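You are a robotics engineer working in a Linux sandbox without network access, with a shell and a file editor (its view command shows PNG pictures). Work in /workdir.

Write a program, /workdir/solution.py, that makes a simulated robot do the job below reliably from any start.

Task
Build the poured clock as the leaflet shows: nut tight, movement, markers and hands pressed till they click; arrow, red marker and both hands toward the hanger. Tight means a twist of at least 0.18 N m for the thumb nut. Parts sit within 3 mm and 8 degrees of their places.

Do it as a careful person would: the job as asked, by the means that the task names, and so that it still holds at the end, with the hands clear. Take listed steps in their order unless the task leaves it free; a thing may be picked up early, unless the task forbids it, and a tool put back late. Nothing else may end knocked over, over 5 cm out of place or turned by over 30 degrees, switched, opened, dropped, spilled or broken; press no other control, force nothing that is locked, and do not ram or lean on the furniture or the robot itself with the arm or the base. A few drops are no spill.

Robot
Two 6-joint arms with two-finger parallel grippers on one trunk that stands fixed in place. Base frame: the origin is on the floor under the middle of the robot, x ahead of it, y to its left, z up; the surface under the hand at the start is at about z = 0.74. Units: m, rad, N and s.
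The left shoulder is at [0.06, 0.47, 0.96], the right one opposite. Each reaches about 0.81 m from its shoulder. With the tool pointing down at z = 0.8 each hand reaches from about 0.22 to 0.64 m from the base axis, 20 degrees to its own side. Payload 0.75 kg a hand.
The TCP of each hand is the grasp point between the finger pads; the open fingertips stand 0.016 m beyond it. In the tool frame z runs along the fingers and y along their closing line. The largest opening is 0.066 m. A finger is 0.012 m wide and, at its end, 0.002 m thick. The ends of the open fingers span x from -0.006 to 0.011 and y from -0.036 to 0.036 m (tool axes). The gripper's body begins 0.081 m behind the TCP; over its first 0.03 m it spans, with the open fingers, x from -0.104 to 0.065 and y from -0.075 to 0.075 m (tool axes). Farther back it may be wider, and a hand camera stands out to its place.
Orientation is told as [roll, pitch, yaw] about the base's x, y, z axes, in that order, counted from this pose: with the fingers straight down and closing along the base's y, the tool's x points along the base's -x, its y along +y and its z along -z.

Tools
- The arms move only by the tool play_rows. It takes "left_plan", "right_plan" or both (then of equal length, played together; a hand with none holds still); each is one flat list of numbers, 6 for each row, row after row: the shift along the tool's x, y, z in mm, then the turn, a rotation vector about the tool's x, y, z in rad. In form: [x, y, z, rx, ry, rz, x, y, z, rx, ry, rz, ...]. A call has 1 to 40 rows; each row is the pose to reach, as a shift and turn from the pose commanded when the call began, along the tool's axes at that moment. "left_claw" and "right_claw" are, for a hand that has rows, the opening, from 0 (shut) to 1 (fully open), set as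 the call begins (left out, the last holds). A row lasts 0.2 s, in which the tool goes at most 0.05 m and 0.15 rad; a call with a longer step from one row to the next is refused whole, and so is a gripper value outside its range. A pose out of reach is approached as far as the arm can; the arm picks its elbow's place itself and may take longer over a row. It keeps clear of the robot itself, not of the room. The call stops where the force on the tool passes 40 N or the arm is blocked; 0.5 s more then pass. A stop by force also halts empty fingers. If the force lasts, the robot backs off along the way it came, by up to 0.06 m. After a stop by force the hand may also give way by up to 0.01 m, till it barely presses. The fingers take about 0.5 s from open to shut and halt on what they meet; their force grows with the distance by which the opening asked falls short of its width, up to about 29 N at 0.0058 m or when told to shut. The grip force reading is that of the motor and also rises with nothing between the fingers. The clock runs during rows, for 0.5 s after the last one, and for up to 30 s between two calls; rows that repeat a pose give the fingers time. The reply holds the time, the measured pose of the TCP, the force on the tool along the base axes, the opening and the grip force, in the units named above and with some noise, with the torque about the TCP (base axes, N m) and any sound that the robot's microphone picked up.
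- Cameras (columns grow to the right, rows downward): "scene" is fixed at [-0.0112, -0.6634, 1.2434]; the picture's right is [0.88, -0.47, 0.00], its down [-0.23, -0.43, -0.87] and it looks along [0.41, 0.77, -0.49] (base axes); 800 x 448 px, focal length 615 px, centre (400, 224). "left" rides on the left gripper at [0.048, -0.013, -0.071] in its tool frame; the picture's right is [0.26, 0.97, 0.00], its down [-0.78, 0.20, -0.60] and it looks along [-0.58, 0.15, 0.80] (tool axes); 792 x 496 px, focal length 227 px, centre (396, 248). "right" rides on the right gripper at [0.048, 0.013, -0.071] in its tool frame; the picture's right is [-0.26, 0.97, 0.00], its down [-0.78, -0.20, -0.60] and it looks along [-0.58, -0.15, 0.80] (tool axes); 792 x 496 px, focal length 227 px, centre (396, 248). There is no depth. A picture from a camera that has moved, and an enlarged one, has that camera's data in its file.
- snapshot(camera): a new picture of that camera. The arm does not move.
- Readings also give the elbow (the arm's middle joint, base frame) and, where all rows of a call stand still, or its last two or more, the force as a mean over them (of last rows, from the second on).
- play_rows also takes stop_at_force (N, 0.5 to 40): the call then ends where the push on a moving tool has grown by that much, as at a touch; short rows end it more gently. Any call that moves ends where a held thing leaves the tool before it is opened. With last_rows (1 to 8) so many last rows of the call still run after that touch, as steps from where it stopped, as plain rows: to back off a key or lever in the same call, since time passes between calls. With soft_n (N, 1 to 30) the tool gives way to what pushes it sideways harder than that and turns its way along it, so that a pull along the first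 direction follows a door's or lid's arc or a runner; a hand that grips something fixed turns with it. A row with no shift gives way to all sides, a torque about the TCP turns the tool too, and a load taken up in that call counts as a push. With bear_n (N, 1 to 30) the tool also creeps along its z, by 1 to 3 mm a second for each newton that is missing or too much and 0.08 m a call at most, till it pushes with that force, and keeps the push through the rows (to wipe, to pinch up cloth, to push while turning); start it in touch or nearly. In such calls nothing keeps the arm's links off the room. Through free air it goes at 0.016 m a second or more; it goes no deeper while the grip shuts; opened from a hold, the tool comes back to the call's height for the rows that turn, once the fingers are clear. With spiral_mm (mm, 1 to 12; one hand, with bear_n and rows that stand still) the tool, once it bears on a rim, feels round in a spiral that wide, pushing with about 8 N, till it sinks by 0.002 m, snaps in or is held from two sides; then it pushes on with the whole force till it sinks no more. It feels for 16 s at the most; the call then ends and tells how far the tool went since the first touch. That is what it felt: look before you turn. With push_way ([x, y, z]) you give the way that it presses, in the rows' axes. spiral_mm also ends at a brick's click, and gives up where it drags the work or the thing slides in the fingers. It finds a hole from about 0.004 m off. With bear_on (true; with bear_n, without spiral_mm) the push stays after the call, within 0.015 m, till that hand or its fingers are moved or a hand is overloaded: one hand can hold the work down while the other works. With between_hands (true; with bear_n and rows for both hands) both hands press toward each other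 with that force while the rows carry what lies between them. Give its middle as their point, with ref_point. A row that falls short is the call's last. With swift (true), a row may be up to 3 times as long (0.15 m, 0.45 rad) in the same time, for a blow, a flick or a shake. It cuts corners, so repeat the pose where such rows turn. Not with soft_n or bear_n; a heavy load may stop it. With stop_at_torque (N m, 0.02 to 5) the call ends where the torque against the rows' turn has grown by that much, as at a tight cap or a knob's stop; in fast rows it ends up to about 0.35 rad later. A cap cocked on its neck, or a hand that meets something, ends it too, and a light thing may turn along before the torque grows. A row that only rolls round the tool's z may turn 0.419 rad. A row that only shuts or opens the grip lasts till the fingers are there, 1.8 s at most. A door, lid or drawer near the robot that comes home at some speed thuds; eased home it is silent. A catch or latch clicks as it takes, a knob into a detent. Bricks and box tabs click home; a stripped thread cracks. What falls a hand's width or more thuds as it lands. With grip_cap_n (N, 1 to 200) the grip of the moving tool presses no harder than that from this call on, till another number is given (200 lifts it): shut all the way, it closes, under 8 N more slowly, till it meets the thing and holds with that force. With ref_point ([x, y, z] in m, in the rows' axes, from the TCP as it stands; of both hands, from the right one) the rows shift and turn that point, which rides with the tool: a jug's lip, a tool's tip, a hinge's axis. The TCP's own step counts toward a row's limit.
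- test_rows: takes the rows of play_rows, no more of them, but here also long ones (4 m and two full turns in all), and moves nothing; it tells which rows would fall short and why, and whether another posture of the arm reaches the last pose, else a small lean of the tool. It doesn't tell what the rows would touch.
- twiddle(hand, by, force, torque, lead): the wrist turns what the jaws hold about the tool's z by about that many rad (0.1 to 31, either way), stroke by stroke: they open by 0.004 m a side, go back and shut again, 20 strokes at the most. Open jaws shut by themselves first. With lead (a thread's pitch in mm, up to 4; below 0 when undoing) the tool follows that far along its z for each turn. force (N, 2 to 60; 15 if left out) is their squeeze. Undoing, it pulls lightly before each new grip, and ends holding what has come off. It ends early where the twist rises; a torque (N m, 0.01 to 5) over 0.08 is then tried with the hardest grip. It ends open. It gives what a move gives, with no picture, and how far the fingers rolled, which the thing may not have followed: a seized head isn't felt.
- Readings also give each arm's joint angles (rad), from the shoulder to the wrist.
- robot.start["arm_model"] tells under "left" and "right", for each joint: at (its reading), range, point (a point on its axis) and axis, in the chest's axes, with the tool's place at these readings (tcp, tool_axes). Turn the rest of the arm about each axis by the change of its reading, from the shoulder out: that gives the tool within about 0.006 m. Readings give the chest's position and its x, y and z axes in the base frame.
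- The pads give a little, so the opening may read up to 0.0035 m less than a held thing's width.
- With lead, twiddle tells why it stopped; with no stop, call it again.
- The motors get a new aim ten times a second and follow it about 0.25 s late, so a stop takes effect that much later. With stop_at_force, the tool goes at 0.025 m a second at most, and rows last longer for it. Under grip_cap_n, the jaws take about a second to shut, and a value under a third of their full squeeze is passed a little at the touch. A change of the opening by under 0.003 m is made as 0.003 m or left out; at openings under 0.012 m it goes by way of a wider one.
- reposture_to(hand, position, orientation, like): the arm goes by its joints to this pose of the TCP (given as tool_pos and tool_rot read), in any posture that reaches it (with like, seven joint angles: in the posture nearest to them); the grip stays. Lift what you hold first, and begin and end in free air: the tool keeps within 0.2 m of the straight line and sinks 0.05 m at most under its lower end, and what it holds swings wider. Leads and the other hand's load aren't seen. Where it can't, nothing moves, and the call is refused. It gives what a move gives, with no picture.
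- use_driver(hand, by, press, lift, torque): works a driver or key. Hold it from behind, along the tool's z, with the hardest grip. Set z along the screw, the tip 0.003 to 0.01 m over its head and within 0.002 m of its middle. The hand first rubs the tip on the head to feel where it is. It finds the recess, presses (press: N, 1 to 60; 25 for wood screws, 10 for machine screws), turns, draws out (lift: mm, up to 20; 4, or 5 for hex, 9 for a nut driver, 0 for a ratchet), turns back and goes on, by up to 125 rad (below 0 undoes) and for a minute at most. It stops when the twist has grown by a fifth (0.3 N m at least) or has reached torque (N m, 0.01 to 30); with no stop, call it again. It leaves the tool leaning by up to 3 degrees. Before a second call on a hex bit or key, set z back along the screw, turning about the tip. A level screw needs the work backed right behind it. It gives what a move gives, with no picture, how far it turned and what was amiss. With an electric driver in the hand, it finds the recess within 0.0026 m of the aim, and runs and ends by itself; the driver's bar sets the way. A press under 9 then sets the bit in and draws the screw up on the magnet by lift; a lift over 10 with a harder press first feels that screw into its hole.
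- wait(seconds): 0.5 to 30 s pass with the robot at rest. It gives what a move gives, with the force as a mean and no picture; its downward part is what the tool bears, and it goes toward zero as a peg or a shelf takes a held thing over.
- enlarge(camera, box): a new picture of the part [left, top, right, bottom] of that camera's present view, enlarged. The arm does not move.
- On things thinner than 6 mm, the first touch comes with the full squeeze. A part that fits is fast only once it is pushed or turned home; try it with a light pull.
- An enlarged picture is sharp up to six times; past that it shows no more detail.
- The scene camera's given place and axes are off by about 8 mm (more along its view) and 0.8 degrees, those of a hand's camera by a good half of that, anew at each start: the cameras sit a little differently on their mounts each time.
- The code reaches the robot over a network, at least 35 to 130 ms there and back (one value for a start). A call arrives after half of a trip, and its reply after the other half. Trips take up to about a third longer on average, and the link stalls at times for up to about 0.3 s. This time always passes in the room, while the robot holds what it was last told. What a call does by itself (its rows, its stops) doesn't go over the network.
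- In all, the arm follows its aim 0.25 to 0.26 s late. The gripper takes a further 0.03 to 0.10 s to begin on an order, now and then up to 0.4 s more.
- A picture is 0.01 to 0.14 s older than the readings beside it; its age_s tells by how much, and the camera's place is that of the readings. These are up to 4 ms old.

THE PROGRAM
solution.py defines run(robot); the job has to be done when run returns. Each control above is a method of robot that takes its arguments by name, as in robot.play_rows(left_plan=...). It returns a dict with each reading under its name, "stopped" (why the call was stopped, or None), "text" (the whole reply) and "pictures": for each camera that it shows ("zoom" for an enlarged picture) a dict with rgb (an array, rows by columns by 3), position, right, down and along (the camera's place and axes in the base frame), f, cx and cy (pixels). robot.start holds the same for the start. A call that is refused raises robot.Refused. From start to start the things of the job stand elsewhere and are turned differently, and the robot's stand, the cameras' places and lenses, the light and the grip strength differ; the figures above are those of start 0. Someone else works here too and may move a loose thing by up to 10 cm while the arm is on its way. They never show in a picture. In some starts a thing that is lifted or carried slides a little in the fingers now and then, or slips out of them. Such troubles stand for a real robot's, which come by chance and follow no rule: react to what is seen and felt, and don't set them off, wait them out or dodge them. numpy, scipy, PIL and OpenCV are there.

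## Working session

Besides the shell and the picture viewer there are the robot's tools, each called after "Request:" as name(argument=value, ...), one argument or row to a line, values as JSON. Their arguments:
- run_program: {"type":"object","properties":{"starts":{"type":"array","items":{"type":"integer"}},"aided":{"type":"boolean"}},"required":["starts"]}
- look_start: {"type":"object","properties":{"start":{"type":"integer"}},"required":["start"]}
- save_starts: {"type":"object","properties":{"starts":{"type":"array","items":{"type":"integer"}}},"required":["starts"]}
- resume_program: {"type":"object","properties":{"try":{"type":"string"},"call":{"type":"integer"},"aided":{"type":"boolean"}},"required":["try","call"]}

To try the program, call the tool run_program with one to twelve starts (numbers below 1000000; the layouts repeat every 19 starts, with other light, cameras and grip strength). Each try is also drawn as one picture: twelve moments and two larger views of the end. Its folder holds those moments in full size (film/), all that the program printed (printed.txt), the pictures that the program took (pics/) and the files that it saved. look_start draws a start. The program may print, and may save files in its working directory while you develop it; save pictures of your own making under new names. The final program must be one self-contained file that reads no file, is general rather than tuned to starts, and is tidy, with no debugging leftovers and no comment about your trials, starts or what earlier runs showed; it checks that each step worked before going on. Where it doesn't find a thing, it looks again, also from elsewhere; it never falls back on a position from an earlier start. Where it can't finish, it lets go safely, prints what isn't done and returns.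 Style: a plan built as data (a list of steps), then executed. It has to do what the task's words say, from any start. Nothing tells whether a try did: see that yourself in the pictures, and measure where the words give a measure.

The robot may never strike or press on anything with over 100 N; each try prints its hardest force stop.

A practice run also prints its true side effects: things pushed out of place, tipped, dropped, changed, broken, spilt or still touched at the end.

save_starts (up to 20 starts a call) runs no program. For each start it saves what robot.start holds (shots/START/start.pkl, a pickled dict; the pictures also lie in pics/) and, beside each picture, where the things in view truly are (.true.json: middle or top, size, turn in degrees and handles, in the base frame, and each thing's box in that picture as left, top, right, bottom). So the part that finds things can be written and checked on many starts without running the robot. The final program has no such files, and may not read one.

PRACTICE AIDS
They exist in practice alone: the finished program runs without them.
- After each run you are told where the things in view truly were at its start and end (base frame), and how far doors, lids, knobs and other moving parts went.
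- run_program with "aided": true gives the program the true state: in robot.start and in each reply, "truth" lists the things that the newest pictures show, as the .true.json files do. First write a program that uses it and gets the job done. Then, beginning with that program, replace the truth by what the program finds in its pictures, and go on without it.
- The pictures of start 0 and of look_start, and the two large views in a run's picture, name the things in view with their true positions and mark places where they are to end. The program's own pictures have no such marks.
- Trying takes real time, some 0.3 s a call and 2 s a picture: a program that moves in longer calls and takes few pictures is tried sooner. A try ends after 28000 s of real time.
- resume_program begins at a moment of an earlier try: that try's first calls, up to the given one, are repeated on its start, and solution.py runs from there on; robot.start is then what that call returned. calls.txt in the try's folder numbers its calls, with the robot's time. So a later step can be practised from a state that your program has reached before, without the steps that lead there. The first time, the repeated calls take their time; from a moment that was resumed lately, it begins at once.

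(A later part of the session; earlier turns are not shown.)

```bash
cd /workdir && cat src/e_arm.py && cat src/a_geom.py
```

```text
# ---------------------------------------------------------------- the arms

MOVING = [0, 1, 3, 4, 5, 6]
FINE = [1, 3, 4, 5]
GRIPPER_BODY = np.vstack([block((-104, 65), (-30, 30), (-81, -111)), block((-25, 25), (-75, 75), (-81, -111))]) * MM


def near_trunk(tool):
    """By how much the gripper's body comes too near to the robot's own platform."""
    corners = apply(tool, GRIPPER_BODY)
    return max(np.minimum(0.16 - corners[:, 0], 0.9 - corners[:, 2]).max(), 0.0)


class Chain:
    """The kinematics that the robot states for one arm."""

    def __init__(self, model, chest):
        self.zero = np.array(model["at"])[MOVING]
        self.limits = np.array(model["range"])[MOVING]
        self.points = apply(chest, np.array(model["point"])[MOVING])
        axes = np.array(model["axis"])[MOVING] @ chest[:3, :3].T
        self.axes = axes / length(axes)[:, None]
        self.end = chest @ frame(Rotation.from_matrix(np.array(model["tool_axes"]).T).as_matrix(), model["tcp"])

    def forward(self, joints):
        """The tool's pose and its rates of change with the joints."""
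        pose, axes, points = np.eye(4), [], []
        for axis, point, angle in zip(self.axes, self.points, joints - self.zero):
            axes.append(pose[:3, :3] @ axis)
            points.append(pose[:3, :3] @ point + pose[:3, 3])
            rotation = turn(axis * angle)
            pose = pose @ frame(rotation, point - rotation @ point)
        pose = pose @ self.end
        return pose, np.hstack([np.cross(axes, pose[:3, 3] - np.array(points)), axes]).T

    def solve(self, goal, joints):
        """Joint angles near the given ones that bring the tool to goal, and whether they do."""
        joints = joints.copy()
        for _ in range(40):
            pose, rates = self.forward(joints)
            miss = gap(pose, goal)
            if np.abs(miss).max() < 1e-5:
                return joints, True
            step = np.linalg.solve(rates.T @ rates + 1e-5 * np.eye(6), rates.T @ miss)
            joints += step * min(1.0, 0.4 / np.abs(step).max())
            joints[2] = max(joints[2], 0.05)
        return joints, False


def read_pose(reply, side):
    rotation = Rotation.from_euler("xyz", reply[side + "_tool_rot"]).as_matrix() @ TOOL_DOWN
    return frame(rotation, reply[side + "_tool_pos"])


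def picture_pose(picture):
    axes = np.array([picture["right"], picture["down"], picture["along"]]).T
    return frame(Rotation.from_matrix(axes).as_matrix(), picture["position"])


class Arm:
    """One arm: its self-calibration, its friction model and its moves, all in true room coordinates."""

    FULL_OPENING = 0.066
    STIFFNESS = np.array([43, 265, 227, 10.4, 37, 10.4])
    # Spread of the unknowns: joint offsets, shift of the arm, play between flange and fingers.
    ERROR_SPREAD = np.array([0.02] * 3 + [0.07] * 3 + [0.008] * 3 + [0.0007] * 3 + [0.005] * 3)

    def __init__(self, robot, side, link):
        start = robot.start
        self.side, self.link = side, link
        self.chain = Chain(start["arm_model"][side], frame(np.array(start["chest axes"]).T, start["chest position"]))
        self.shoulder = self.chain.points[1]
        self.errors = np.zeros(15)
        self.sightings = []
        self.take_reading(start)
        self.mount = inverse(read_pose(start, side)) @ picture_pose(start["pictures"][side])
        self.nominal_mount = self.mount
        self.focal = start["pictures"][side]["f"]
        self.picture_size = np.array(start["pictures"][side]["rgb"].shape[1::-1])
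        self.command = None
        self.droop = np.array([0, 0.042, 0.035, 0, 0, 0])
        self.wander = np.zeros(6)

    def take_reading(self, reply):
        self.joints = self.chain.solve(read_pose(reply, self.side), np.array(reply[self.side + "_joint angles"])[MOVING])[0]
        self.opening = reply[self.side + "_width"]
        self.twist = reply[self.side + "_ft_torque"][2]

    # ----- true kinematics

    def tool_at(self, joints):
        pose = self.chain.forward(joints + self.errors[:6])[0]
        return shifted(pose, self.errors[6:9]) @ nudged(np.eye(4), self.errors[9:])

    @property
    def tool(self):
        return self.tool_at(self.joints)

    def joints_for(self, tool, near):
        flange = shifted(tool @ inverse(nudged(np.eye(4), self.errors[9:])), -self.errors[6:9])
        joints, solved = self.chain.solve(flange, near + self.errors[:6])
        return joints - self.errors[:6], solved

    def posture(self, tool):
        """Joint angles for a tool pose with the elbow up, or None if it is out of comfortable reach."""
        wrist = tool[:3, 3] - 0.2 * tool[:3, 2] - self.shoulder
        if not 0.17 < length(wrist) < 0.592 or near_trunk(tool):
            return None
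        hand = np.sign(self.chain.axes[0, 2])
        swing = bearing(self.chain.points[4] - self.shoulder)
        seed = np.array([self.chain.zero[0] + hand * wrap(bearing(wrist) - swing), 0.4, 1.5, 0.0, 1.2, 0.0])
        seed[5] = gap(self.tool_at(seed), tool)[3:] @ self.chain.forward(seed)[1][3:, 5]
        joints, solved = self.joints_for(tool, seed)
        joints[5] = wrap(joints[5])
        inside = (joints > self.chain.limits[:, 0] + 0.15).all() and (joints < self.chain.limits[:, 1] - 0.15).all()
        return joints if solved and inside and joints[4] > 0.2 else None

    def learn(self, sighting, height, name):
        """Refines the calibration with a level thing at a known height; one name means one place."""
        self.sightings.append((name, height, sighting.view.joints, sighting.local, sighting.information))
        places = {label: levelled(self.tool_at(joints) @ self.mount @ local, z) for label, z, joints, local, _ in self.sightings}
        names, places = list(places), list(places.values())
        for _ in range(4):
            size = 15 + 3 * len(names)
            normal = np.diag(np.r_[self.ERROR_SPREAD ** -2.0, np.ones(size - 15)])
            pull = np.r_[-self.errors / self.ERROR_SPREAD ** 2, np.zeros(size - 15)]
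            for label, _, joints, local, information in self.sightings:
                k = names.index(label)
                flange, joint_rates = self.chain.forward(joints + self.errors[:6])
                tool = self.tool_at(joints)
                camera = tool @ self.mount
                pose = camera @ local
                from_tool = lever(pose[:3, 3] - tool[:3, 3])
                rates = np.zeros((6, size))
                rates[:, :15] = np.hstack([from_tool @ joint_rates, np.eye(6)[:, :3], from_tool @ in_axes(flange[:3, :3])])
                rates[[0, 1, 5], 15 + 3 * k + np.arange(3)] = -1
                axes = in_axes(camera[:3, :3])
                doubt = (axes @ np.linalg.inv(information + belief([50] * 6)) @ axes.T
                         + from_tool @ np.linalg.inv(belief([0.4, 0.4, 0.4, 0.15, 0.15, 0.15])) @ from_tool.T)
                miss = gap(pose, places[k])
                weight = np.linalg.inv(doubt)
                if len(self.sightings) > 5:
                    weight /= np.sqrt(1 + miss @ weight @ miss / 20)
                normal += rates.T @ weight @ rates
                pull += rates.T @ weight @ miss
            step = np.linalg.solve(normal, pull)
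            self.errors = self.errors + step[:15]
            places = [nudged(p, np.array([x, y, 0, 0, 0, a])) for p, (x, y, a) in zip(places, step[15:].reshape(-1, 3))]

    # ----- pictures

    def look(self, at=None, radius=None):
        """A picture; given a point and a radius, one enlarged around them."""
        if at is not None:
            seen = apply(inverse(self.tool @ self.mount), at)
            half = max(radius * self.focal * length(seen) / max(seen[2], 0.02) ** 2, self.picture_size[1] / 12)
            half = half * self.picture_size / self.picture_size[1]
            if seen[2] > 0.02 and half[0] < 0.42 * self.picture_size[0]:
                middle = np.clip(seen[:2] / seen[2] * self.focal + self.picture_size / 2, half, self.picture_size - half)
                box = [int(round(v)) for v in (*(middle - half), *(middle + half))]
                return View(self.link("enlarge", camera=self.side, box=box)["pictures"]["zoom"], self)
        return View(self.link("snapshot", camera=self.side)["pictures"][self.side], self)

    # ----- moves

    def rates_at(self, joints, point):
        """How a point of the tool shifts and turns with the joints."""
        pose, rates = self.chain.forward(joints + self.errors[:6])
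        return lever(pose[:3, :3] @ point) @ rates

    def sag(self, joints):
        """By how much the command must lead each joint to bear the arm's weight."""
        return self.droop * self.rates_at(joints, [0, 0, -0.2])[2]

    def band(self, joints):
        """Half the width of the band in which friction holds each joint still."""
        return np.array([4.5, 4 + 23 * abs(self.rates_at(joints, [0, 0, -0.2])[2, 1]), 10, 2.2, 2, 4]) * 0.001

    def anchor(self):
        """Gives the arm an absolute command, so that the commanded pose is known again."""
        pose = self.chain.forward(self.joints + self.sag(self.joints))[0]
        self.link("reposture_to", hand=self.side, position=pose[:3, 3].tolist(),
                  orientation=Rotation.from_matrix(pose[:3, :3] @ TOOL_DOWN).as_euler("xyz").tolist())
        self.command, self.wander = pose, np.zeros(6)

    def play(self, poses, opening=None, **options):
        """Plays commanded poses as rows and tells whether all were in reach; after a stop the commanded pose is not known."""
        commands = [self.command]
        for pose in poses:
            before, step = commands[-1], gap(commands[-1], pose)
            count = int(max(length(step[:3]) / 0.049, length(step[3:]) / 0.148)) + 1
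            commands += [nudged(before, step * (k + 1) / count) for k in range(count)]
        for first in range(1, len(commands), 40):
            steps = [in_axes(self.command[:3, :3].T) @ gap(self.command, pose) for pose in commands[first:first + 40]]
            arguments = {self.side + "_plan": (steps / np.repeat([MM, 1], 3)).ravel().tolist(), **options}
            if opening is not None:
                arguments[self.side + "_claw"] = float(np.clip(opening / self.FULL_OPENING, 0, 1))
            reply = self.link("play_rows", **arguments)
            self.command = commands[first:first + 40][-1]
            if reply["stopped"]:
                self.command = None
                raise Trouble(reply["stopped"])
            if "out of reach" in reply["text"]:
                self.command = None
                return False
        return True

    def follow(self, path, opening=None, free=True, pause=0):
        """Drags the joints along a path against gravity and friction; those with no way to go rest mid-band.

        The motors' aim wanders as the arm moves; in free air, where the joints end tells by how much."""
        if self.command is None:
            self.anchor()
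        start, commands = self.joints, [self.command]
        at, side, run, wander = start.copy(), np.zeros(6), np.zeros(6), self.wander
        for joints in path:
            moves = np.abs(joints - at) > 0.0006
            run = np.where(moves, np.abs(joints - at) + run * (np.sign(joints - at) == side), run)
            side, at = np.where(moves, np.sign(joints - at), side), np.where(moves, joints, at)
            band = self.band(at)
            aim = at + self.sag(at) + wander + side * band
            commands.append(self.chain.forward(aim)[0])
            wander = wander * np.exp(-length(gap(*commands[-2:])[:3]) / 0.06)
        if self.play(commands[1:] + commands[-1:] * pause, opening) and free:
            lead = aim - self.joints - self.sag(self.joints)
            dragged = np.where((side == 0) & (np.abs(self.joints - start) > 0.0015), 0.5 * np.sign(self.joints - start), 0)
            sure = (side != 0) & ((len(path) < 3) | (run > 0.008))
            seen = np.clip(wander, lead - band, lead + band) - dragged * band * [1, 1, 1, 0, 0, 0]
            wander = wander + 0.6 * (np.where(sure, lead - side * band, seen) - wander)
            if len(path) > 4:
                self.droop += np.where(sure & (self.droop > 0), -0.25 * np.clip(wander, -0.006, 0.006), 0)
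        self.wander = wander
        if np.abs(wander).max() > 0.02:
            self.command = None

    def path_through(self, goals, pace):
        """Joint angles, one set per row, along straight lines through the goals."""
        path, pose, joints = [], self.tool, self.joints
        for goal in goals:
            step = gap(pose, goal)
            end = self.posture(goal)
            roll = 0.0
            if end is not None and length(step[3:]) > 1.0:
                roll = end[5] - joints[5]
                roll *= np.sign(self.chain.forward(joints)[1][3:, 5] @ pose[:3, 2])
                step = gap(pose, goal @ frame(turn_z(-roll)))
            count = int(max(length(step[:3]) / pace, (length(step[3:]) + abs(roll)) / 0.125)) + 1
            for share in np.arange(1, count + 1) / count:
                joints, solved = self.joints_for(nudged(pose, step * share) @ frame(turn_z(roll * share)), joints)
                if not solved:
                    raise Trouble(f"the {self.side} arm does not reach that far")
                path.append(joints)
            pose = goal
        return path

    def move(self, *goals, pace=0.04, **options):
        """Moves the tool along straight lines; pace is the longest step of a row."""
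        path = self.path_through(goals, pace)
        self.follow(path, pause=int(pace > 0.02 and len(path) > 2), **options)

    def miss(self, goal, point):
        return gap(self.tool @ frame(place=point), goal @ frame(place=point))

    def correction(self, goal, point):
        """The joint step that brings a point of the tool to its place at the goal.

        Where they can, the shoulder and the wrist do it alone: the other joints then rest mid-band and hold still."""
        rates, miss, step = self.rates_at(self.joints, point), self.miss(goal, point), np.zeros(6)
        step[FINE] = np.linalg.solve(rates[np.ix_([0, 1, 2, 5], FINE)], miss[[0, 1, 2, 5]])
        step[5] *= abs(step[5]) > 0.004
        if length((miss - rates @ step)[3:]) > 2 * DEG:
            return self.joints_for(goal, self.joints)[0] - self.joints
        return step

    def settle(self, goal, point, aside, height):
        """Corrects the pose till a point of the tool is that near to its place at the goal."""
        for _ in range(5):
            miss = self.miss(goal, point)
            if length(miss[:2]) < aside and abs(miss[2]) < height and length(miss[3:]) < 2.5 * DEG:
                return
            before = self.tool
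            self.follow([self.joints + self.correction(goal, point)])
            if -miss[2] > height + 2 * MM and gap(self.tool, before)[2] < 0.5 * MM:
                raise Trouble("the fingers meet something on their way down")

    def line_up(self, goal, point, height, aside):
        """Hovers about that high, where lowering the shoulder alone brings a point of the tool to its place at the goal."""
        for attempt in range(9):
            miss, arc = self.miss(goal, point), self.rates_at(self.joints, point)[:3, 1]
            clear = 0.6 * height < -miss[2] < height + 5 * MM
            true = length(miss[:3] - arc * miss[2] / arc[2]) < aside * (1 + attempt / 12)
            if clear and true and abs(miss[5]) < 0.7 * DEG and length(miss[3:]) < 2.5 * DEG:
                return
            step = self.correction(goal, point)
            step[1] += height / arc[2]
            step[1] *= not (clear and abs(step[1]) < 0.007)
            self.follow([self.joints + step])

    def lower(self, goal, point, beyond):
        """Lowers a point of the tool to beyond its height at the goal, by the shoulder alone."""
        drop = apply(goal, point)[2] - beyond - apply(self.tool, point)[2]
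        step = np.eye(6)[1] * drop / self.rates_at(self.joints, point)[2, 1]
        self.follow([self.joints + step / 2, self.joints + step], free=False)

    def push(self, point, *forces, toward=None, opening=None):
        """Bears straight down with a point of the tool, with one force after another; the last one stays.

        Given a pose toward which to slide, the wrist urges the point that way."""
        if self.command is None:
            self.anchor()
        rates, rest = self.rates_at(self.joints, point), self.joints + self.sag(self.joints) + self.wander
        if toward is not None:
            rest[3:5] += 1.5 * np.linalg.solve(rates[:2, 3:5], self.miss(toward, point)[:2])
        bends = np.outer(forces, -rates[2] / self.STIFFNESS)
        bends[:, 1] += self.band(self.joints)[1] * np.tanh(bends[:, 1] / 0.004)
        self.play([self.chain.forward(rest + bend)[0] for bend in bends], opening)

    def roll(self, angle, pace=0.41, **options):
        """Turns the last joint alone, clockwise as the camera sees it; tells whether it was stopped."""
        if self.command is None:
            self.anchor()
        count = int(abs(angle) / pace) + 1
        rows = [v for k in range(count) for v in (0.0, 0.0, 0.0, 0.0, 0.0, float(angle * (k + 1) / count))]
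        stopped = bool(self.link("play_rows", **{self.side + "_plan": rows}, **options)["stopped"])
        self.command = None if stopped else self.command @ frame(turn_z(angle))
        return stopped

    def grip(self, opening, **options):
        if self.command is None:
            self.anchor()
        self.play([self.command], opening, **options)
"""Builds the poured clock with two soft arms, guided by the cameras on the hands."""
import itertools

import cv2
import numpy as np
from scipy.spatial.transform import Rotation

MM = 0.001
DEG = np.pi / 180
UP = np.array([0.0, 0.0, 1.0])
TOOL_DOWN = np.diag([-1.0, 1.0, -1.0])


class Trouble(Exception):
    """Something did not go as it should; the step may be tried again."""


# ---------------------------------------------------------------- geometry

def turn(vector):
    return cv2.Rodrigues(np.asarray(vector, float))[0]


def turn_z(angle):
    return turn([0.0, 0.0, angle])


def turn_of(matrix):
    return Rotation.from_matrix(matrix).as_rotvec()


def frame(rotation=np.eye(3), place=(0.0, 0.0, 0.0)):
    pose = np.eye(4)
    pose[:3, :3], pose[:3, 3] = rotation, place
    return pose


def inverse(pose):
    return frame(pose[:3, :3].T, -pose[:3, :3].T @ pose[:3, 3])


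def apply(pose, points):
    return np.asarray(points) @ pose[:3, :3].T + pose[:3, 3]


def shifted(pose, shift):
    return frame(pose[:3, :3], pose[:3, 3] + shift)


def raised(pose, height):
    return shifted(pose, height * UP)


def nudged(pose, step):
    """The pose after a shift and a turn about its own origin, both along the outer axes."""
    return frame(turn(step[3:]) @ pose[:3, :3], pose[:3, 3] + step[:3])


def gap(pose, goal):
    """The step that nudges pose into goal."""
    return np.r_[goal[:3, 3] - pose[:3, 3], turn_of(goal[:3, :3] @ pose[:3, :3].T)]


def heading(pose):
    return np.arctan2(pose[1, 0], pose[0, 0])


def tilt(pose):
    return np.arccos(np.clip(pose[2, 2], -1, 1))


def level(place, angle=0.0):
    return frame(turn_z(angle), place)


def levelled(pose, height):
    return level([pose[0, 3], pose[1, 3], height], heading(pose))


def level_at(pose):
    return levelled(pose, pose[2, 3])


def resting(pose):
    """A thing that seems nearly level is taken to stand flat."""
    return level_at(pose) if tilt(pose) < 4 * DEG else pose


def wrap(angle):
    return (angle + np.pi) % (2 * np.pi) - np.pi


def bearing(vector):
    return np.arctan2(vector[1], vector[0])


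def way(angle):
    return np.array([np.cos(angle), np.sin(angle), 0.0])


def length(vector):
    return np.linalg.norm(vector, axis=-1)


def cross_matrix(v):
    return np.array([[0, -v[2], v[1]], [v[2], 0, -v[0]], [-v[1], v[0], 0]])


def lever(offset):
    """Maps a shift and turn at one point to the shift and turn at a point offset from it."""
    matrix = np.eye(6)
    matrix[:3, 3:] = -cross_matrix(offset)
    return matrix


def in_axes(rotation):
    return np.kron(np.eye(2), rotation)
```

```bash
cd /workdir && cat dev/harness.py && cat dev/r.py && cat dev/sum.sh && ls runs | tail -30 && ls runs/047_start72 && cat runs/047_start72/printed.txt
```

```text
# ======================= development harness =======================
import pickle, time, os, traceback, types, glob
np.set_printoptions(precision=4, suppress=True, linewidth=170)
CALLS = [0]
LOG = []
LAST = {}
LIMIT = [1100]
_link = Cell.link
def _dev_link(self, name, **a):
    r = _link(self, name, **a); CALLS[0] += 1
    if 'left_force' in r or 'right_force' in r: LAST['reply'] = r
    if 'clock' in r: LAST['clock'] = r['clock']
    if 'truth' in r and r['truth']: LAST['truth'] = r['truth']
    LAST['cell'] = self
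    if LAST.get('clock', 0) > LIMIT[0]: print('TIME LIMIT'); raise _Stop
    if r.get('heard') or r.get('stopped'): say('   !!', name, r.get('heard'), r.get('stopped'))
    if 'out of reach' in r['text']: say('   !!', [l for l in r['text'].split('\n') if 'out of reach' in l])
    LOG.append((CALLS[0], name, a, {k: v for k, v in r.items() if k != 'pictures'}))
    return r
Cell.link = _dev_link
_print = print
_LOGF = [None]
def say(*a):
    if _LOGF[0] is None: _LOGF[0] = open('log.txt', 'w')
    _print('[%d %.0fs]' % (CALLS[0], LAST.get('clock', 0)), *a, flush=True, file=_LOGF[0])
def print(*a):
    say('>>>>', *a); _print('[%d]' % CALLS[0], ' '.join(map(str, a))[:130], flush=True)
def mm(v): return np.round(np.asarray(v) / MM, 1)
def pg(a, b):
    d = gap(a, b); return '%s mm %s deg' % (mm(d[:3]), np.round(d[3:] / DEG, 1))
def pp(p): return '%s h%.1f t%.1f' % (mm(p[:3, 3]), heading(p) / DEG, tilt(p) / DEG)
def truth(name): return [(t['centre'], t['yaw'], t['tilt'], t['foot_top_z'], t['size']) for t in LAST.get('truth', []) if name in t['name']]
class _P(pickle.Pickler):
    def persistent_id(s, o):
        if o is s.robot: return 'robot'
        if isinstance(o, types.MethodType): return 'link'
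        if isinstance(o, cv2.SIFT): return 'sift'
        if isinstance(o, type) and globals().get(o.__name__) is o and o.__module__ == Cell.__module__: return 'g:' + o.__name__
        if isinstance(o, Kind): return 'k:' + o.name
class _U(pickle.Unpickler):
    def persistent_load(s, i):
        if i == 'robot': return s.robot
        if i == 'link': return None
        if i == 'sift': return cv2.SIFT_create(1500)
        if i[:2] == 'k:': return next(k for k in KINDS if k.name == i[2:])
        return globals()[i[2:]]
def checkpoint(cell, name):
    with open('ck_%04d.pkl' % CALLS[0], 'wb') as f:
        p = _P(f); p.robot = cell.robot; p.dump((cell, CALLS[0], name))
def restore(robot, run, call, now=None):
    with open(glob.glob('/workdir/runs/%s*/ck_%04d.pkl' % (run, call))[0], 'rb') as f:
        u = _U(f); u.robot = robot; cell, CALLS[0], name = u.load()
    for arm in cell.arms:
        arm.link = cell.link
        if arm.side + '_tool_pos' in robot.start: arm.take_reading(robot.start)
    if now: CALLS[0] = now
    if now:
        for arm in cell.arms: arm.command = None
    LAST['name'] = name
    return cell
def brief(r, side='left'):
    keep = [l for l in r['text'].split('\n') if not l.startswith(('left_', 'right_', 'chest', 'clock', 'left joints', 'right joints', 'truth'))]
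    return 'F%s T%s w%.1f g%.0f %s' % (r[side + '_force'], r[side + '_ft_torque'], r[side + '_width'] / MM, r[side + '_gripper_force'], ' | '.join(keep)[:400])
def overlay(view, items, name=None):
    im = view.rgb.copy()
    for shape, local in items:
        P, N, _ = marks_of(view, shape, local, ())
        for u in view.pixels(apply(local, P)): cv2.circle(im, (int(u[0] * 8), int(u[1] * 8)), 7, (255, 0, 255), -1, cv2.LINE_AA, 3)
    cv2.imwrite('ov_%04d%s.jpg' % (CALLS[0], name or ''), im[..., ::-1])
_real_run = run
def run(robot):
    t = time.time()
    try: experiment(robot)
    except Exception: say(traceback.format_exc()); _print(traceback.format_exc()[-400:])
    pickle.dump(LOG, open('log.pkl', 'wb')); pickle.dump(FOLLOW, open('follow.pkl', 'wb')); print('end; sim %.0f real %.0f s' % (LAST.get('clock', 0), time.time() - t))
FOLLOW = []
_follow = Arm.follow
def _dev_follow(self, path, opening=None, free=True, pause=0):
    if self.command is None: self.anchor()
    q0, w0 = self.joints.copy(), self.wander.copy()
    r = _follow(self, path, opening, free, pause)
    if self.command is None: return r
    c = self.chain.solve(self.command, self.joints)[0]
    FOLLOW.append(dict(call=CALLS[0], side=self.side, free=free, q0=q0, path=np.array(path), q=self.joints.copy(), c=c, sag=self.sag(self.joints), lever=self.rates_at(self.joints, [0, 0, -0.2])[2], w0=w0, pause=pause))
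    return r
Arm.follow = _dev_follow

def after(owner, name):
    def deco(f):
        orig = globals()[name] if owner is None else getattr(owner, name)
        def g(*a, **k):
            r = orig(*a, **k); f(r, *a, **k); return r
        if owner is None: globals()[name] = g
        else: setattr(owner, name, g)
    return deco
def near_truth(pose, key=''):
    T = [t for t in LAST.get('truth', []) if key in t['name']]
    if not T: return ''
    t = min(T, key=lambda t: length(np.array(t['centre'][:2]) - pose[:2, 3]))
    return '| true %s %s h%.0f t%.0f z%s' % (t['name'], t['centre'][:2], wrap((t['yaw'] + 90) * DEG) / DEG, t['tilt'], t['foot_top_z'])
def F(arm):
    r = LAST['reply']; return 'F%s w%.1f' % (r[arm.side + '_force'], arm.opening / MM)
def rel(what, arm):
    load = LAST['cell'].load; seat = LAST.get('seat')
    if load and seat is not None: say('      %-8s' % what, mm(load.pose[:3, 3] - seat[:3, 3]), 'tilt %.1f h%.1f' % (tilt(load.pose) / DEG, wrap(heading(load.pose) - heading(seat)) / DEG), F(arm))
_feel = feel_in
def feel_in(load, seat, *a):
    LAST['seat'] = seat; r = _feel(load, seat, *a); say('    PECK', load.name, r); return r
after(Arm, 'line_up')(lambda r, arm, *a: rel('lined', arm))
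after(Arm, 'lower')(lambda r, arm, g, p, b: rel('lower %.0f' % (b / MM), arm))
after(Arm, 'push')(lambda r, arm, p, *f, **k: rel('push %.0f' % max(f), arm))
_refit = Load.refit
def _dev_refit(self, view):
    before = self.held
    try: s = _refit(self, view)
    except Trouble: overlay(view, [(self.shape, inverse(self.arm.mount) @ self.held)], 'bad'); raise
    say('    refit', pg(before, self.held), 'q%.2f n%d' % (s.quality, s.count)); overlay(view, [(self.shape, s.local)]); return s
Load.refit = _dev_refit
_find = Pattern.find
def _dev_find(self, view, guess, *a):
    s = _find(self, view, guess, *a); say('    dial', s and '%s | %s n%d' % (pp(s.pose), pg(guess, s.pose), s.count)); return s
Pattern.find = _dev_find
after(None, 'approach')(lambda r, arm, guess, *a: say('   located', pp(r), 'moved', mm(r[:3, 3] - guess[:3, 3]), near_truth(r)))
_take = take
def take(arm, grasp, *a, **k):
    try: _take(arm, grasp, *a, **k)
    finally: say('   take', pg(grasp, arm.tool), F(arm))
after(None, 'plan_hold')(lambda h, *a: say('   hold', h.arm.side, 'pitch %.0f first %.0f last %.0f cost %.1f' % (h.pitch / DEG, h.first / DEG, h.last / DEG, h.cost)))
after(None, 'survey')(lambda r, cell, spot, *a: say('   survey', spot, [(k.name[:8], *(int(v) for v in mm(p[:3, 3])), int(tilt(p) / DEG)) for k, p in cell.parts]))
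after(None, 'look_at_nut')(lambda r, cell, *a: say('   nut', mm(r - cell.dial[:3, 3]), 'twist', cell.left.twist))
after(None, 'nip_up')(lambda r, arm, f: say('   nip', r, 'friction', f, 'twists', [l[3]['left_ft_torque'][2] for l in LOG[-10:] if 'left_ft_torque' in l[3]]))
after(None, 'tray_edge')(lambda r, cell: say('   edge', r))
after(None, 'dial_lies_right')(lambda r, cell: say('   checked dial', r, pg(raised(cell.case, FACE), cell.dial), truth('dial'), truth('case')))
after(None, 'find_mount')(lambda r, v, n: say('   mount', pg(n, r[0]), 'q%.2f' % r[1]))
after(None, 'calibrate')(lambda r, cell, arm, *a: say('   errors', arm.side, np.round(arm.errors[:9] * 1e3, 1)))
after(None, 'fit_case')(lambda s, v, p: say('   fit_case', s and '%s q%.2f n%d' % (pp(s.pose), s.quality, s.count), s and near_truth(s.pose, 'case')))
after(None, 'fit_movement')(lambda s, v, p: say('   fit_movement', s and '%s q%.2f n%d' % (pp(s.pose), s.quality, s.count), s and near_truth(s.pose, 'movem')))
after(None, 'fit_dial')(lambda s, v, p: say('   fit_dial', s and '%s q%.2f n%d' % (pp(s.pose), s.quality, s.count), s and near_truth(s.pose, 'dial')))
after(Cell, 'recover')(lambda r, cell: say('   recovered'))
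_carry = carry_out
STOP = [None]
class _Stop(Exception): pass
def carry_out(cell, name, *a):
    names = [s[0] for s in PLAN]
    if name in names:
        k = names.index(name)
        if CALLS[0]: checkpoint(cell, k)
        if STOP[0] is not None and k >= STOP[0]: raise _Stop
        say('==== STEP', k, name); LAST['seat'] = None
    return _carry(cell, name, *a)
def go_on(cell, first, stop=None):
    STOP[0] = stop
    try:
        for step in PLAN[first:]:
            if not carry_out(cell, *step): say('FAILED'); break
        for arm in cell.arms: cell.park(arm)
    except _Stop: pass
def resume(robot, run, call, stop=None):
    cell = restore(robot, run, call); go_on(cell, LAST['name'], stop)
def full(robot, stop=None):
    STOP[0] = stop
    try: _real_run(robot)
    except _Stop: pass


def dump(tag, view, **k):
    d = dict(jpg=cv2.imencode('.jpg', view.rgb, [cv2.IMWRITE_JPEG_QUALITY, 96])[1], focal=view.focal, centre=view.centre, opening=view.opening, mount=view.arm.mount, tool=view.tool, **k)
    pickle.dump(d, open('dump_%s_%04d.pkl' % (tag, CALLS[0]), 'wb'))
_spot = spot_part
def spot_part(cell, view, kind, place, lifts=(0,)):
    r = _spot(cell, view, kind, place, lifts); seat = cell.dial @ frame(place=place)
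    q = max(fit_placed(view, shaded(kind.shape), raised(seat, l * MM), [0.8, 0.8, 3, 1, 1, 4], 2 * MM).quality for l in lifts)
    say('   spot', kind.name, None if r is None else pg(seat, r), 'q%.2f' % q, near_truth(seat, kind.name.split()[-1]))
    if kind is not NUT or r is None: dump('spot', view, dial=cell.dial, kind=kind.name, place=place)
    return r
_refit2 = Load.refit
def _dump_refit(self, view):
    if self.name != 'movement': dump('refit', view, held=self.held, taken=self.taken, kind=self.name, dial=LAST['cell'].dial)
    return _refit2(self, view)
Load.refit = _dump_refit
_press_on = press_on
def press_on(cell, arm, top, opening, *forces):
    say('    PRESS ON', arm.side, 'pitch %.0f' % (np.arccos(-arm.tool[2, 2]) / DEG), mm(top)); LAST['top'] = top
    _press_on(cell, arm, top, opening, *forces); LAST['top'] = None
def _rel2(what, arm, point):
    if LAST.get('top') is not None: say('      %-8s' % what, mm(apply(arm.tool, point) - LAST['top']), F(arm))
after(Arm, 'lower')(lambda r, arm, g, p, b: _rel2('lower', arm, p))
after(Arm, 'push')(lambda r, arm, p, *f, **k: _rel2('push %.0f' % max(f), arm, p))
after(Cell, 'choose')(lambda r, cell, name, *a: say('   chose', name, r))
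after(None, 'carry_dial')(lambda r, cell, *a, **k: say('      dial to seat', pg(raised(cell.case, FACE), cell.dial)))

DROPS = {}
_move = Arm.move
def _dev_move(self, *goals, **k):
    cell = LAST.get('cell'); load = cell and cell.load
    if load and load.arm is self and DROPS.get(load.name) and length((goals[-1] - self.tool)[:2, 3]) > 0.08:
        path = self.path_through(goals, k.get('pace', 0.04)); share = DROPS[load.name].pop(0)
        start = self.tool; far = np.array([length((self.tool_at(q) - start)[:2, 3]) for q in path])
        n = max(int(np.searchsorted(far, share * far[-1])), 1)
        self.follow(path[:n]); say('   INJECTED DROP', load.name, share, pp(load.pose))
        self.follow(path[n:n + 2] or path[-1:], opening=load.width + 0.012); self.grip(0)
        raise Trouble('injected drop')
    return _move(self, *goals, **k)
Arm.move = _dev_move
after(None, 'tip_back')(lambda r, cell, kind, pose: say('   TIPPED BACK', kind.name, pp(pose), near_truth(pose, kind.name.split()[-1])))
_tuck = tuck_in
def tuck_in(cell, corner):
    LAST['seat'] = raised(cell.case, CASE_FLOOR); r = _tuck(cell, corner); say('    TUCK', corner, r); return r
after(Arm, 'move')(lambda r, arm, *a, **k: k.get('pace') == 0.0025 and (LAST.update(seat=raised(LAST['cell'].case, CASE_FLOOR)), rel('tucked', arm)))
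_aimed = Kind.aimed
def _dev_aimed(self, view, pose, *a):
    r = _aimed(self, view, pose, *a); LAST['clear'] = r[1]; cell = LAST['cell']
    if cell.load: say('   AIM', self.name, 'turned %.1f clear %.1f' % (heading(inverse(pose) @ r[0]) / DEG, r[1]))
    return r
Kind.aimed = _dev_aimed
after(None, 'way_to_twelve')(lambda r, cell, kind, p: say('   HAND', kind.name, 'amiss %.1f clear %.1f' % (r / DEG, LAST['clear'])))

TWIST = {}
_pick = pick
def pick(cell, hold, guess):
    _pick(cell, hold, guess); load = cell.load
    if TWIST.get(load.name):
        t = frame(turn_z(TWIST[load.name].pop(0) * DEG)); load.held, load.taken = load.held @ t, load.taken @ t
# offline replay: R = Run('037_start48'); cell = R.cell(step); view = R.view(call)
import glob, json, sys, time, re, pickle
from PIL import Image
exec(''.join(open(f).read() for f in sorted(glob.glob('/workdir/src/*.py'))))
np.set_printoptions(precision=4, suppress=True, linewidth=170)
def mm(v): return np.round(np.asarray(v) / MM, 1)
def pp(p): return '%s h%.1f t%.1f' % (mm(p[:3, 3]), heading(p) / DEG, tilt(p) / DEG)
class _U(pickle.Unpickler):
    def persistent_load(s, i):
        if i in ('robot', 'link'): return None
        if i == 'sift': return cv2.SIFT_create(1500)
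        if i[:2] == 'k:': return next(k for k in KINDS if k.name == i[2:])
        return globals()[i[2:]]
class Run:
    def __init__(s, name):
        s.dir = '/workdir/runs/' + name; s.log = pickle.load(open(s.dir + '/log.pkl', 'rb')); s.text = open(s.dir + '/log.txt').read()
        pics = [p for p in sorted(glob.glob(s.dir + '/pics/*.png'), key=lambda p: int(p.split('/')[-1].split('_')[0])) if '/000_' not in p]
        calls = [l for l in s.log if l[1] in ('snapshot', 'enlarge')]
        assert len(pics) == len(calls), (len(pics), len(calls))
        s.pics = {l[0]: (p, l[2]['camera']) for l, p in zip(calls, pics)}
        s.steps = {int(k): int(n) for n, k in re.findall(r'\[(\d+) \d+s\] ==== STEP (\d+)', s.text)}
    def cell(s, call):
        ck = max(f for f in glob.glob(s.dir + '/ck_*.pkl') if int(f[-8:-4]) < call)
        return _U(open(ck, 'rb')).load()[0]
    def view(s, call, cell=None):
        s.c = cell = cell or s.cell(call); f, side = s.pics[call]; arm = getattr(cell, side)
        arm.take_reading([l for l in s.log if l[0] < call and side + '_tool_pos' in l[3]][-1][3])
        j = json.load(open(f[:-4] + '.json')); j['rgb'] = np.array(Image.open(f).convert('RGB'))
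        return View(j, arm)
def draw(view, items, name):
    im = view.rgb.copy()
    for shape, local in items:
        P, N, _ = marks_of(view, shape, local, ())
        for u in view.pixels(apply(local, P)): cv2.circle(im, (int(u[0] * 8), int(u[1] * 8)), 7, (255, 0, 255), -1, cv2.LINE_AA, 3)
    cv2.imwrite(name, im[..., ::-1])
#!/bin/bash
# summary of a batch
for d in /workdir/runs/$1_start*; do f=$d/log.txt
echo "${d##*_}: tucks $(grep TUCK $f | awk '{print substr($NF,1,1)}' | tr -d '\n') pecks $(grep -E 'PECK|STEP' $f | awk '/STEP/{if(n)printf "%d ",n; n=0} /PECK/{n++} END{print n}') hands $(grep 'HAND ' $f | awk '{print $(NF-2)"("$NF")"}' | tr '\n' ' ') pops $(grep -c ' pop' $f) nip $(grep ' nip ' $f | sed -E 's/.*nip (.).*friction ([0-9.]{1,4}).*, ([-0-9.]+), ([-0-9.]+)\]/\1 f\2 \3 \4/' | tr '\n' ';')"
done
040_start48
041_start44
042_start52
042_start53
042_start54
042_start55
042_start56
042_start57
042_start58
042_start59
042_start60
042_start61
042_start62
042_start63
043_start58
044_start58
045_start52
046_start52
047_start64
047_start65
047_start66
047_start67
047_start68
047_start69
047_start70
047_start71
047_start72
047_start73
047_start74
047_start75
calls.txt
film
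film.png
pics
printed.txt
solution.py
press on the brass marker at 9: the brass marker is no longer where it was
press on the white marker at 1: the white marker is not in its place
press on the white marker at 1: the white marker is no longer where it was
press on the white marker at 1: the white marker is no longer where it was
press on the white marker at 1: the white marker is no longer where it was
press on the white marker at 1: the white marker is no longer where it was
press on the white marker at 1: the white marker is no longer where it was
press on the white marker at 1: the white marker is no longer where it was
press on the white marker at 1: the white marker is no longer where it was
press on the white marker at 1: the white marker is no longer where it was
press on the white marker at 1: the white marker is no longer where it was
Not done: press on the white marker at 1; press on the white marker at 5; press on the white marker at 2; press on the white marker at 4; press on the hour hand; press on the minute hand
```

```bash
cd /workdir && sed -n 440,520p runs/047_start72/calls.txt | cut -c1-200; ls runs/047_start72/pics | sed -n '/^5[2-7]/p' | tr '\n' ' '; cat src/c_view.py | sed -n 1,140p
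```

```text
440 583.0 s play_rows
441 583.7 s play_rows
442 584.5 s play_rows
443 585.3 s play_rows
444 586.2 s play_rows
445 587.0 s play_rows
446 588.0 s play_rows
447 589.0 s play_rows
448 589.8 s play_rows
449 590.7 s play_rows
450 591.7 s play_rows
451 595.5 s play_rows
452 598.3 s play_rows
453 598.4 s enlarge
454 599.9 s play_rows
455 600.6 s play_rows
456 601.6 s play_rows
457 603.4 s play_rows
458 604.4 s play_rows
459 607.5 s play_rows
460 612.1 s play_rows
461 612.2 s enlarge
462 613.0 s play_rows
463 614.0 s play_rows
464 614.8 s play_rows
465 615.6 s play_rows
466 616.3 s play_rows
467 617.1 s play_rows
468 618.1 s play_rows
469 620.9 s play_rows
470 620.9 s enlarge
471 622.0 s play_rows
472 622.8 s play_rows
473 623.6 s play_rows
474 624.3 s play_rows
475 625.4 s play_rows
476 626.4 s play_rows
477 627.1 s play_rows
478 628.1 s play_rows
479 629.1 s play_rows
480 632.9 s play_rows
481 635.7 s play_rows
482 635.8 s enlarge
483 637.5 s play_rows
484 638.5 s play_rows
485 640.4 s play_rows
486 640.5 s enlarge
487 642.4 s play_rows
488 642.5 s enlarge
489 645.8 s play_rows
490 648.8 s play_rows
491 648.8 s enlarge
492 665.1 s play_rows
493 668.2 s play_rows
494 668.3 s enlarge
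495 670.5 s play_rows
496 671.6 s play_rows
497 672.6 s play_rows
498 672.6 s enlarge
499 674.9 s play_rows
500 674.9 s enlarge
501 676.0 s reposture_to
502 679.0 s play_rows
503 682.2 s play_rows
504 682.3 s enlarge
505 699.4 s play_rows
506 702.4 s play_rows
507 702.5 s enlarge
508 704.7 s play_rows
509 705.9 s play_rows
510 708.3 s play_rows
511 708.3 s enlarge
512 710.6 s play_rows
513 710.7 s enlarge
514 714.0 s play_rows
515 717.0 s play_rows
516 717.0 s enlarge
517 733.7 s play_rows
518 737.3 s play_rows
519 737.3 s enlarge
520 739.5 s play_rows
529_zoom.json 529_zoom.png 533_zoom.json 533_zoom.png 535_zoom.json 535_zoom.png 538_zoom.json 538_zoom.png 542_zoom.json 542_zoom.png 546_zoom.json 546_zoom.png 548_zoom.json 548_zoom.png 552_zoom.json 552_zoom.png 556_zoom.json 556_zoom.png 560_zoom.json 560_zoom.png 562_zoom.json 562_zoom.png 565_zoom.json 565_zoom.png 568_zoom.json 568_zoom.png 573_zoom.json 573_zoom.png 575_zoom.json 575_zoom.png 578_zoom.json 578_zoom.png 
# ---------------------------------------------------------------- pictures and outline fitting

TIP = 16 * MM
PAD_MIDDLE = 2.7 * MM
# Each finger as convex blocks. A row (a, b, c, d) means a * x + b * out + c * back <= d, with
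# out counted outward from the pad's end and back counted from the fingertip, in mm.
FINGER_BLOCKS = [
    np.array([[1, 0, -0.204, 7.7], [-1, 0, -0.359, 2.2], [0, -1, 0.099, 0], [0, 1, -0.427, 1.6],
              [0, 0, -1, 0], [0, 0, 1, 66]]),
    np.array([[1, 0, 0, 25.3], [-1, 0, 0, 26], [0, -1, 0, -7.8], [0, 1, -0.24, 12.5],
              [1, 0, -0.84, -25.9], [0, 0, -1, -52], [0, 0, 1, 85]]),
]


def sample(image, pixels):
    pixels = np.asarray(pixels, np.float32)
    if pixels.ndim == 2:
        return sample(image, pixels[None])[0]
    return cv2.remap(image, pixels[..., 0], pixels[..., 1], cv2.INTER_LINEAR, borderMode=cv2.BORDER_REPLICATE)


def behind_fingers(eye, points, opening, margin):
    """Which points (tool frame) the fingers hide from the eye."""
    hidden = np.zeros(len(points), bool)
    for side in (1, -1):
        start, ends = (np.stack([p[..., 0], side * p[..., 1] - opening / 2, TIP - p[..., 2]], -1) / MM
                       for p in (eye, points))
        for block in FINGER_BLOCKS:
            rate = (ends - start) @ block[:, :3].T
            room = block[:, 3] + margin / MM - block[:, :3] @ start
            meet = room / np.where(np.abs(rate) < 1e-9, 1e-9, rate)
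            enter = np.where(rate < 0, meet, 0).max(1)
            leave = np.where(rate >= 0, meet, 1).min(1)
            hidden |= enter < np.minimum(leave, 1)
    return hidden


class View:
    """A picture from a hand's camera, with the arm's state when it was taken."""

    def __init__(self, picture, arm):
        self.arm, self.opening, self.joints = arm, arm.opening, arm.joints
        self.rgb = np.ascontiguousarray(picture["rgb"])
        self.image = cv2.GaussianBlur(self.rgb.astype(np.float32), (0, 0), 0.7)
        self.focal = picture["f"]
        self.centre = np.array([picture["cx"], picture["cy"]]) - 0.5
        self.size = np.array(self.rgb.shape[1::-1])

    @property
    def tool(self):
        return self.arm.tool_at(self.joints)

    @property
    def pose(self):
        return self.tool @ self.arm.mount

    def softened(self, angle):
        """The picture blurred for sampling at steps of the given angle."""
        blur = 0.4 * angle * self.focal
        return cv2.GaussianBlur(self.image, (0, 0), np.sqrt(blur ** 2 - 0.49)) if blur > 0.9 else self.image

    def pixels(self, points):
        """Where points given in the camera's frame fall in the picture."""
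        return points[..., :2] / np.maximum(points[..., 2:], 1e-4) * self.focal + self.centre

    def project(self, points):
        return self.pixels(apply(inverse(self.pose), points))

    def rays(self, pixels):
        flat = (np.asarray(pixels, float) - self.centre) / self.focal
        return np.concatenate([flat, np.ones_like(flat[..., :1])], -1)

    def on_plane(self, pixels, height):
        pose = self.pose
        rays = self.rays(pixels) @ pose[:3, :3].T
        return pose[:3, 3] + rays * (height - pose[2, 3]) / np.minimum(rays[..., 2:], -1e-3)

    def shows(self, points, margin=0.7 * MM, border=4):
        """Which points (camera's frame) are in the picture and clear of the fingers."""
        pixels = self.pixels(points)
        inside = (points[:, 2] > 0.01) & ((pixels > border) & (pixels < self.size - 1 - border)).all(1)
        mount = self.arm.mount
        return inside & ~behind_fingers(mount[:3, 3], apply(mount, points), self.opening, margin)

    def scan(self, pixels, normals, reach):
        """Colours along the normals, and the offsets (pixels) they belong to."""
        offsets = np.arange(-np.ceil(reach) - 2, np.ceil(reach) + 2.1, 0.5)
        return offsets, sample(self.image, pixels[:, None] + offsets[None, :, None] * normals[:, None])

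    def edges(self, pixels, normals, reach, tones):
        """Offset and strength of the likeliest edge along each normal.

        A tone is a colour direction in which the inside exceeds the outside; zero means any change."""
        offsets, plain = self.scan(pixels, normals, reach)
        colours = np.log(plain + 25)
        change = colours[:, :-4] - colours[:, 4:]
        mean = change.mean(2, keepdims=True)
        free = np.sqrt(mean[..., 0] ** 2 + 2 * ((change - mean) ** 2).sum(2))
        strength = np.where(tones.any(1)[:, None], (change * tones[:, None]).sum(2), free)
        strength *= np.sqrt(np.exp(colours[:, 2:-2]).mean(2) / 150)
        offsets = offsets[2:-2]
        peak = (strength[:, 1:-1] >= strength[:, :-2]) & (strength[:, 1:-1] >= strength[:, 2:])
        merit = np.where(peak, np.sqrt(np.maximum(strength[:, 1:-1], 0)), 0)
        best = (merit * np.exp(-0.5 * (offsets[1:-1] / reach) ** 2)).argmax(1) + 1
        rows = np.arange(len(best))
        found = np.where(peak[rows, best - 1], strength[rows, best], 0)
        change = plain[:, :-4] - plain[:, 4:]
        steepness = (change * change[rows, best][:, None]).sum(2)
        for _ in range(2):
            best = np.clip(best + np.argmax([steepness[rows, best + k] for k in (-1, 0, 1)], 0) - 1, 1, len(offsets) - 2)
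        before, at, after = (steepness[rows, best + k] for k in (-1, 0, 1))
        return offsets[best] + np.clip(0.25 * (before - after) / np.minimum(before - 2 * at + after, -1e-6), -0.25, 0.25), found


ANY = np.zeros(3)
LIGHT = np.ones(3) / 3
DARK = -LIGHT
WARM = np.array([0.7, 0.3, -1.0])
RED = np.array([1.0, -0.5, -0.5])
COOL = np.array([-1.0, 0.3, 0.7])


class Piece:
    """A convex piece of a thing. A solid one hides the pieces listed before it."""

    def __init__(self, corners, tone=ANY, solid=True, marks=40, keep=None):
        self.corners = np.array(corners, float) * MM
        self.tone, self.solid, self.marks, self.keep = tone, solid, marks, keep

    def outline(self, view, pose):
        """Marks on the outline (thing's frame), their outward normals and the outline itself (picture)."""
        pixels = view.pixels(apply(pose, self.corners))
        order = cv2.convexHull(pixels.astype(np.float32), clockwise=False, returnPoints=False).ravel()
        loop, corners = pixels[order], self.corners[order]
        sides = np.roll(loop, -1, 0) - loop
        spans = np.maximum(length(sides), 1e-9)
        run = np.r_[0, np.cumsum(spans)]
        along = (np.arange(self.marks) + 0.5) / max(self.marks, 1) * run[-1]
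        k = np.clip(np.searchsorted(run, along) - 1, 0, len(loop) - 1)
```

```bash
cd /workdir && P=runs/047_start72/pics; python3 mont.py pics/m.png 4 0.5 $P/529_zoom.png $P/533_zoom.png $P/535_zoom.png $P/538_zoom.png $P/542_zoom.png $P/546_zoom.png $P/548_zoom.png $P/552_zoom.png $P/556_zoom.png $P/560_zoom.png $P/562_zoom.png $P/565_zoom.png; sed -n 140,305p src/c_view.py
```

```text
        k = np.clip(np.searchsorted(run, along) - 1, 0, len(loop) - 1)
        share = ((along - run[k]) / spans[k])[:, None]
        points = corners[k] + share * (np.roll(corners, -1, 0) - corners)[k]
        return points, np.c_[sides[k, 1], -sides[k, 0]] / spans[k, None], loop


def shaded(shape):
    """A shape whose white pieces need not be lighter than what is round them, as in the hand's shadow."""
    return [Piece(piece.corners / MM, ANY, piece.solid, piece.marks, piece.keep) if piece.tone is LIGHT else piece for piece in shape]


def outside_by(loop, pixels):
    """About how far the pixels lie outside a convex outline (negative inside)."""
    sides = np.roll(loop, -1, 0) - loop
    real = length(sides) > 1e-3
    normals = np.c_[sides[real, 1], -sides[real, 0]] / length(sides[real])[:, None]
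    return ((pixels[:, None] - loop[real]) * normals).sum(2).max(1)


def marks_of(view, shape, pose, covers):
    """The visible marks of a shape whose pose in the camera's frame is given."""
    marks = []
    covers = [(loop, 2.0) for loop in covers]
    for piece in reversed(shape):
        points, normals, loop = piece.outline(view, pose)
        if len(points):
            seen = apply(pose, points)
            keep = view.shows(seen)
            if piece.keep:
                keep &= piece.keep(points / MM)
            for cover, margin in covers:
                keep &= outside_by(cover, view.pixels(seen)) > margin
            marks.append((points[keep], normals[keep], np.tile(piece.tone, (keep.sum(), 1))))
        if piece.solid:
            covers.append((loop, 1.0))
    return [np.vstack(column) for column in zip(*marks)]


def loops_of(view, shape, pose):
    """The outlines of a thing's solid pieces, for use as covers."""
    return [piece.outline(view, pose)[2] for piece in shape if piece.solid]


def pixel_rates(view, pose, points):
    """How the points' pixels change with a nudge of the pose (camera's frame)."""
    seen = apply(pose, points)
    x, y, z = seen.T
    rates = view.focal / z[:, None, None] * np.stack([np.c_[z / z, 0 * z, -x / z], np.c_[0 * z, z / z, -y / z]], 1)
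    return np.concatenate([rates, np.cross((seen - pose[:3, 3])[:, None], rates)], 2)


def belief(spread, axes=np.eye(3)):
    """Information matrix for standard deviations (mm, then degrees) along the given axes."""
    turned = in_axes(axes)
    return turned @ np.diag(1 / (np.array(spread) * np.repeat([MM, DEG], 3)) ** 2) @ turned.T


class Sighting:
    """A thing as found in a view: its pose in the camera's frame, how sure and how well it fits."""

    def __init__(self, view, local, information, quality, count):
        self.view, self.local, self.information = view, local, information
        self.quality, self.count = quality, count

    @property
    def pose(self):
        return self.view.pose @ self.local

    @property
    def in_hand(self):
        return self.view.arm.mount @ self.local


def fit_outline(view, shape, start, expected, prior, slack, covers=()):
    """Moves a shape (camera's frame) till its outline lies on the picture's edges."""
    pose, data = start, np.zeros((6, 6))
    reach = max(slack * view.focal / max(start[2, 3], 0.03), 2.0)
    least = max(1.5, 0.25 * MM * view.focal / max(start[2, 3], 0.03))
    for last_round in range(-8, 1):
        points, normals, tones = marks_of(view, shape, pose, covers)
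        if len(points) < 8:
            return Sighting(view, pose, data, 0.0, 0)
        pixels = view.pixels(apply(pose, points))
        offsets, strength = view.edges(pixels, normals, reach, tones)
        found = pixels + offsets[:, None] * normals
        trust = np.clip((strength - 0.02) / 0.1, 0, 1)
        for _ in range(3):
            miss = ((found - view.pixels(apply(pose, points))) * normals).sum(1)
            rates = (pixel_rates(view, pose, points) * normals[:, :, None]).sum(1)
            weight = trust / (1 + (miss / (0.4 * reach)) ** 2) ** 2 / (0.5 * reach) ** 2
            data = rates.T @ (rates * weight[:, None])
            pose = nudged(pose, np.linalg.solve(data + prior, rates.T @ (weight * miss) + prior @ gap(pose, expected)))
        if reach <= least and last_round > -5:
            break
        reach = max(reach * 0.6, least)
    good = (np.abs(miss) < 0.6 * least) & (strength > 0.04)
    return Sighting(view, pose, data, good.mean(), int(good.sum()))


def fit_points(view, points, pixels, start, prior, blur):
    """The pose that puts the points on the pixels, its information matrix and which points agree."""
    pose = start
    for spread in blur * np.array([20, 10, 5, 2.5, 1.5, 1, 1]):
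        miss = pixels - view.pixels(apply(pose, points))
        rates = pixel_rates(view, pose, points).reshape(-1, 6)
        weight = np.repeat(1 / (1 + (length(miss) / (2 * spread)) ** 2) ** 2 / blur ** 2, 2)
        data = rates.T @ (rates * weight[:, None])
        pose = nudged(pose, np.linalg.solve(data + prior, rates.T @ (weight * miss.ravel()) + prior @ gap(pose, start)))
    return pose, data, length(miss) < 3 * blur


def fit_placed(view, shape, guess, spread, slack, covers=()):
    """Fits a thing whose place in the room is roughly known; spread is along the room's axes."""
    camera = view.pose
    local = inverse(camera) @ guess
    return fit_outline(view, shape, local, local, belief(spread, camera[:3, :3].T), slack, covers)


def finger_marks(opening, eye):
    """Points on the fingers' outlines (tool frame), their edges' directions, and points inside."""
    marks = []
    for side in (1, -1):
        near, far, outer = (np.array([x * MM, side * (opening / 2 + out * MM), TIP])
                            for x, out in ((7.7, 0), (-2.2, 0), (7.7, 1.6)))
        lines = [(outer, 0.03 * np.array([0.204, side * 0.427, -1]), 14), (near, outer - near, 2)]
        if side * (eye[1] - near[1]) > 0.099 * (TIP - eye[2]):
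            lines.append((near, 0.03 * np.array([0.204, side * 0.099, -1]), 14))
        else:
            lines += [(near, far - near, 8), (far, 0.03 * np.array([-0.359, side * 0.099, -1]), 14)]
        for start, span, count in lines:
            for share in (np.arange(count) + 0.7) / (count + 0.4):
                marks.append((start + share * span, span, (0.002, side * (opening / 2 + 0.005), 0)))
    return [np.array(column) for column in zip(*marks)]


def find_mount(view, nominal):
    """The camera's true pose on the gripper, from the outlines of the open fingers."""
    points, spans, inner = finger_marks(view.opening, nominal[:3, 3])

    def in_picture(pose):
        pixels = view.pixels(apply(pose, points))
        along = view.pixels(apply(pose, points + 0.01 * spans)) - pixels
        normals = np.c_[along[:, 1], -along[:, 0]] / length(along)[:, None]
        return pixels, normals * np.sign(((pixels - view.pixels(apply(pose, inner))) * normals).sum(1))[:, None]

    def contrast(pose):
        pixels, normals = in_picture(pose)
        return (sample(shade, pixels + 4 * normals) - sample(shade, pixels - 4 * normals)).sum()

    shade = cv2.GaussianBlur(np.clip(view.image.max(2), 70, 130), (0, 0), 1.5)
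    expected = inverse(nominal)
    pose = max((inverse(shifted(nominal, shift)) for shift in np.mgrid[-14:15:2, -14:15:2, -16:17:4].reshape(3, -1).T * MM),
               key=contrast)
    prior = belief([4, 4, 4, 0.3, 0.3, 0.3])
    for reach in (6, 4, 3, 2, 2):
        pixels, normals = in_picture(pose)
        offsets, strength = view.edges(pixels, normals, reach, np.tile(DARK, (len(pixels), 1)))
        found = pixels + offsets[:, None] * normals
        for _ in range(4):
            miss = ((found - view.pixels(apply(pose, points))) * normals).sum(1)
            rates = (pixel_rates(view, pose, points) * normals[:, :, None]).sum(1)
            weight = (strength > 0.15) / (1 + (miss / (0.25 * reach)) ** 2) ** 2 / (0.2 * reach) ** 2
            pose = nudged(pose, np.linalg.solve(rates.T @ (rates * weight[:, None]) + prior,
                                                rates.T @ (weight * miss) + prior @ gap(pose, expected)))
    return inverse(pose), ((np.abs(miss) < 0.6) & (strength > 0.15)).mean()
```

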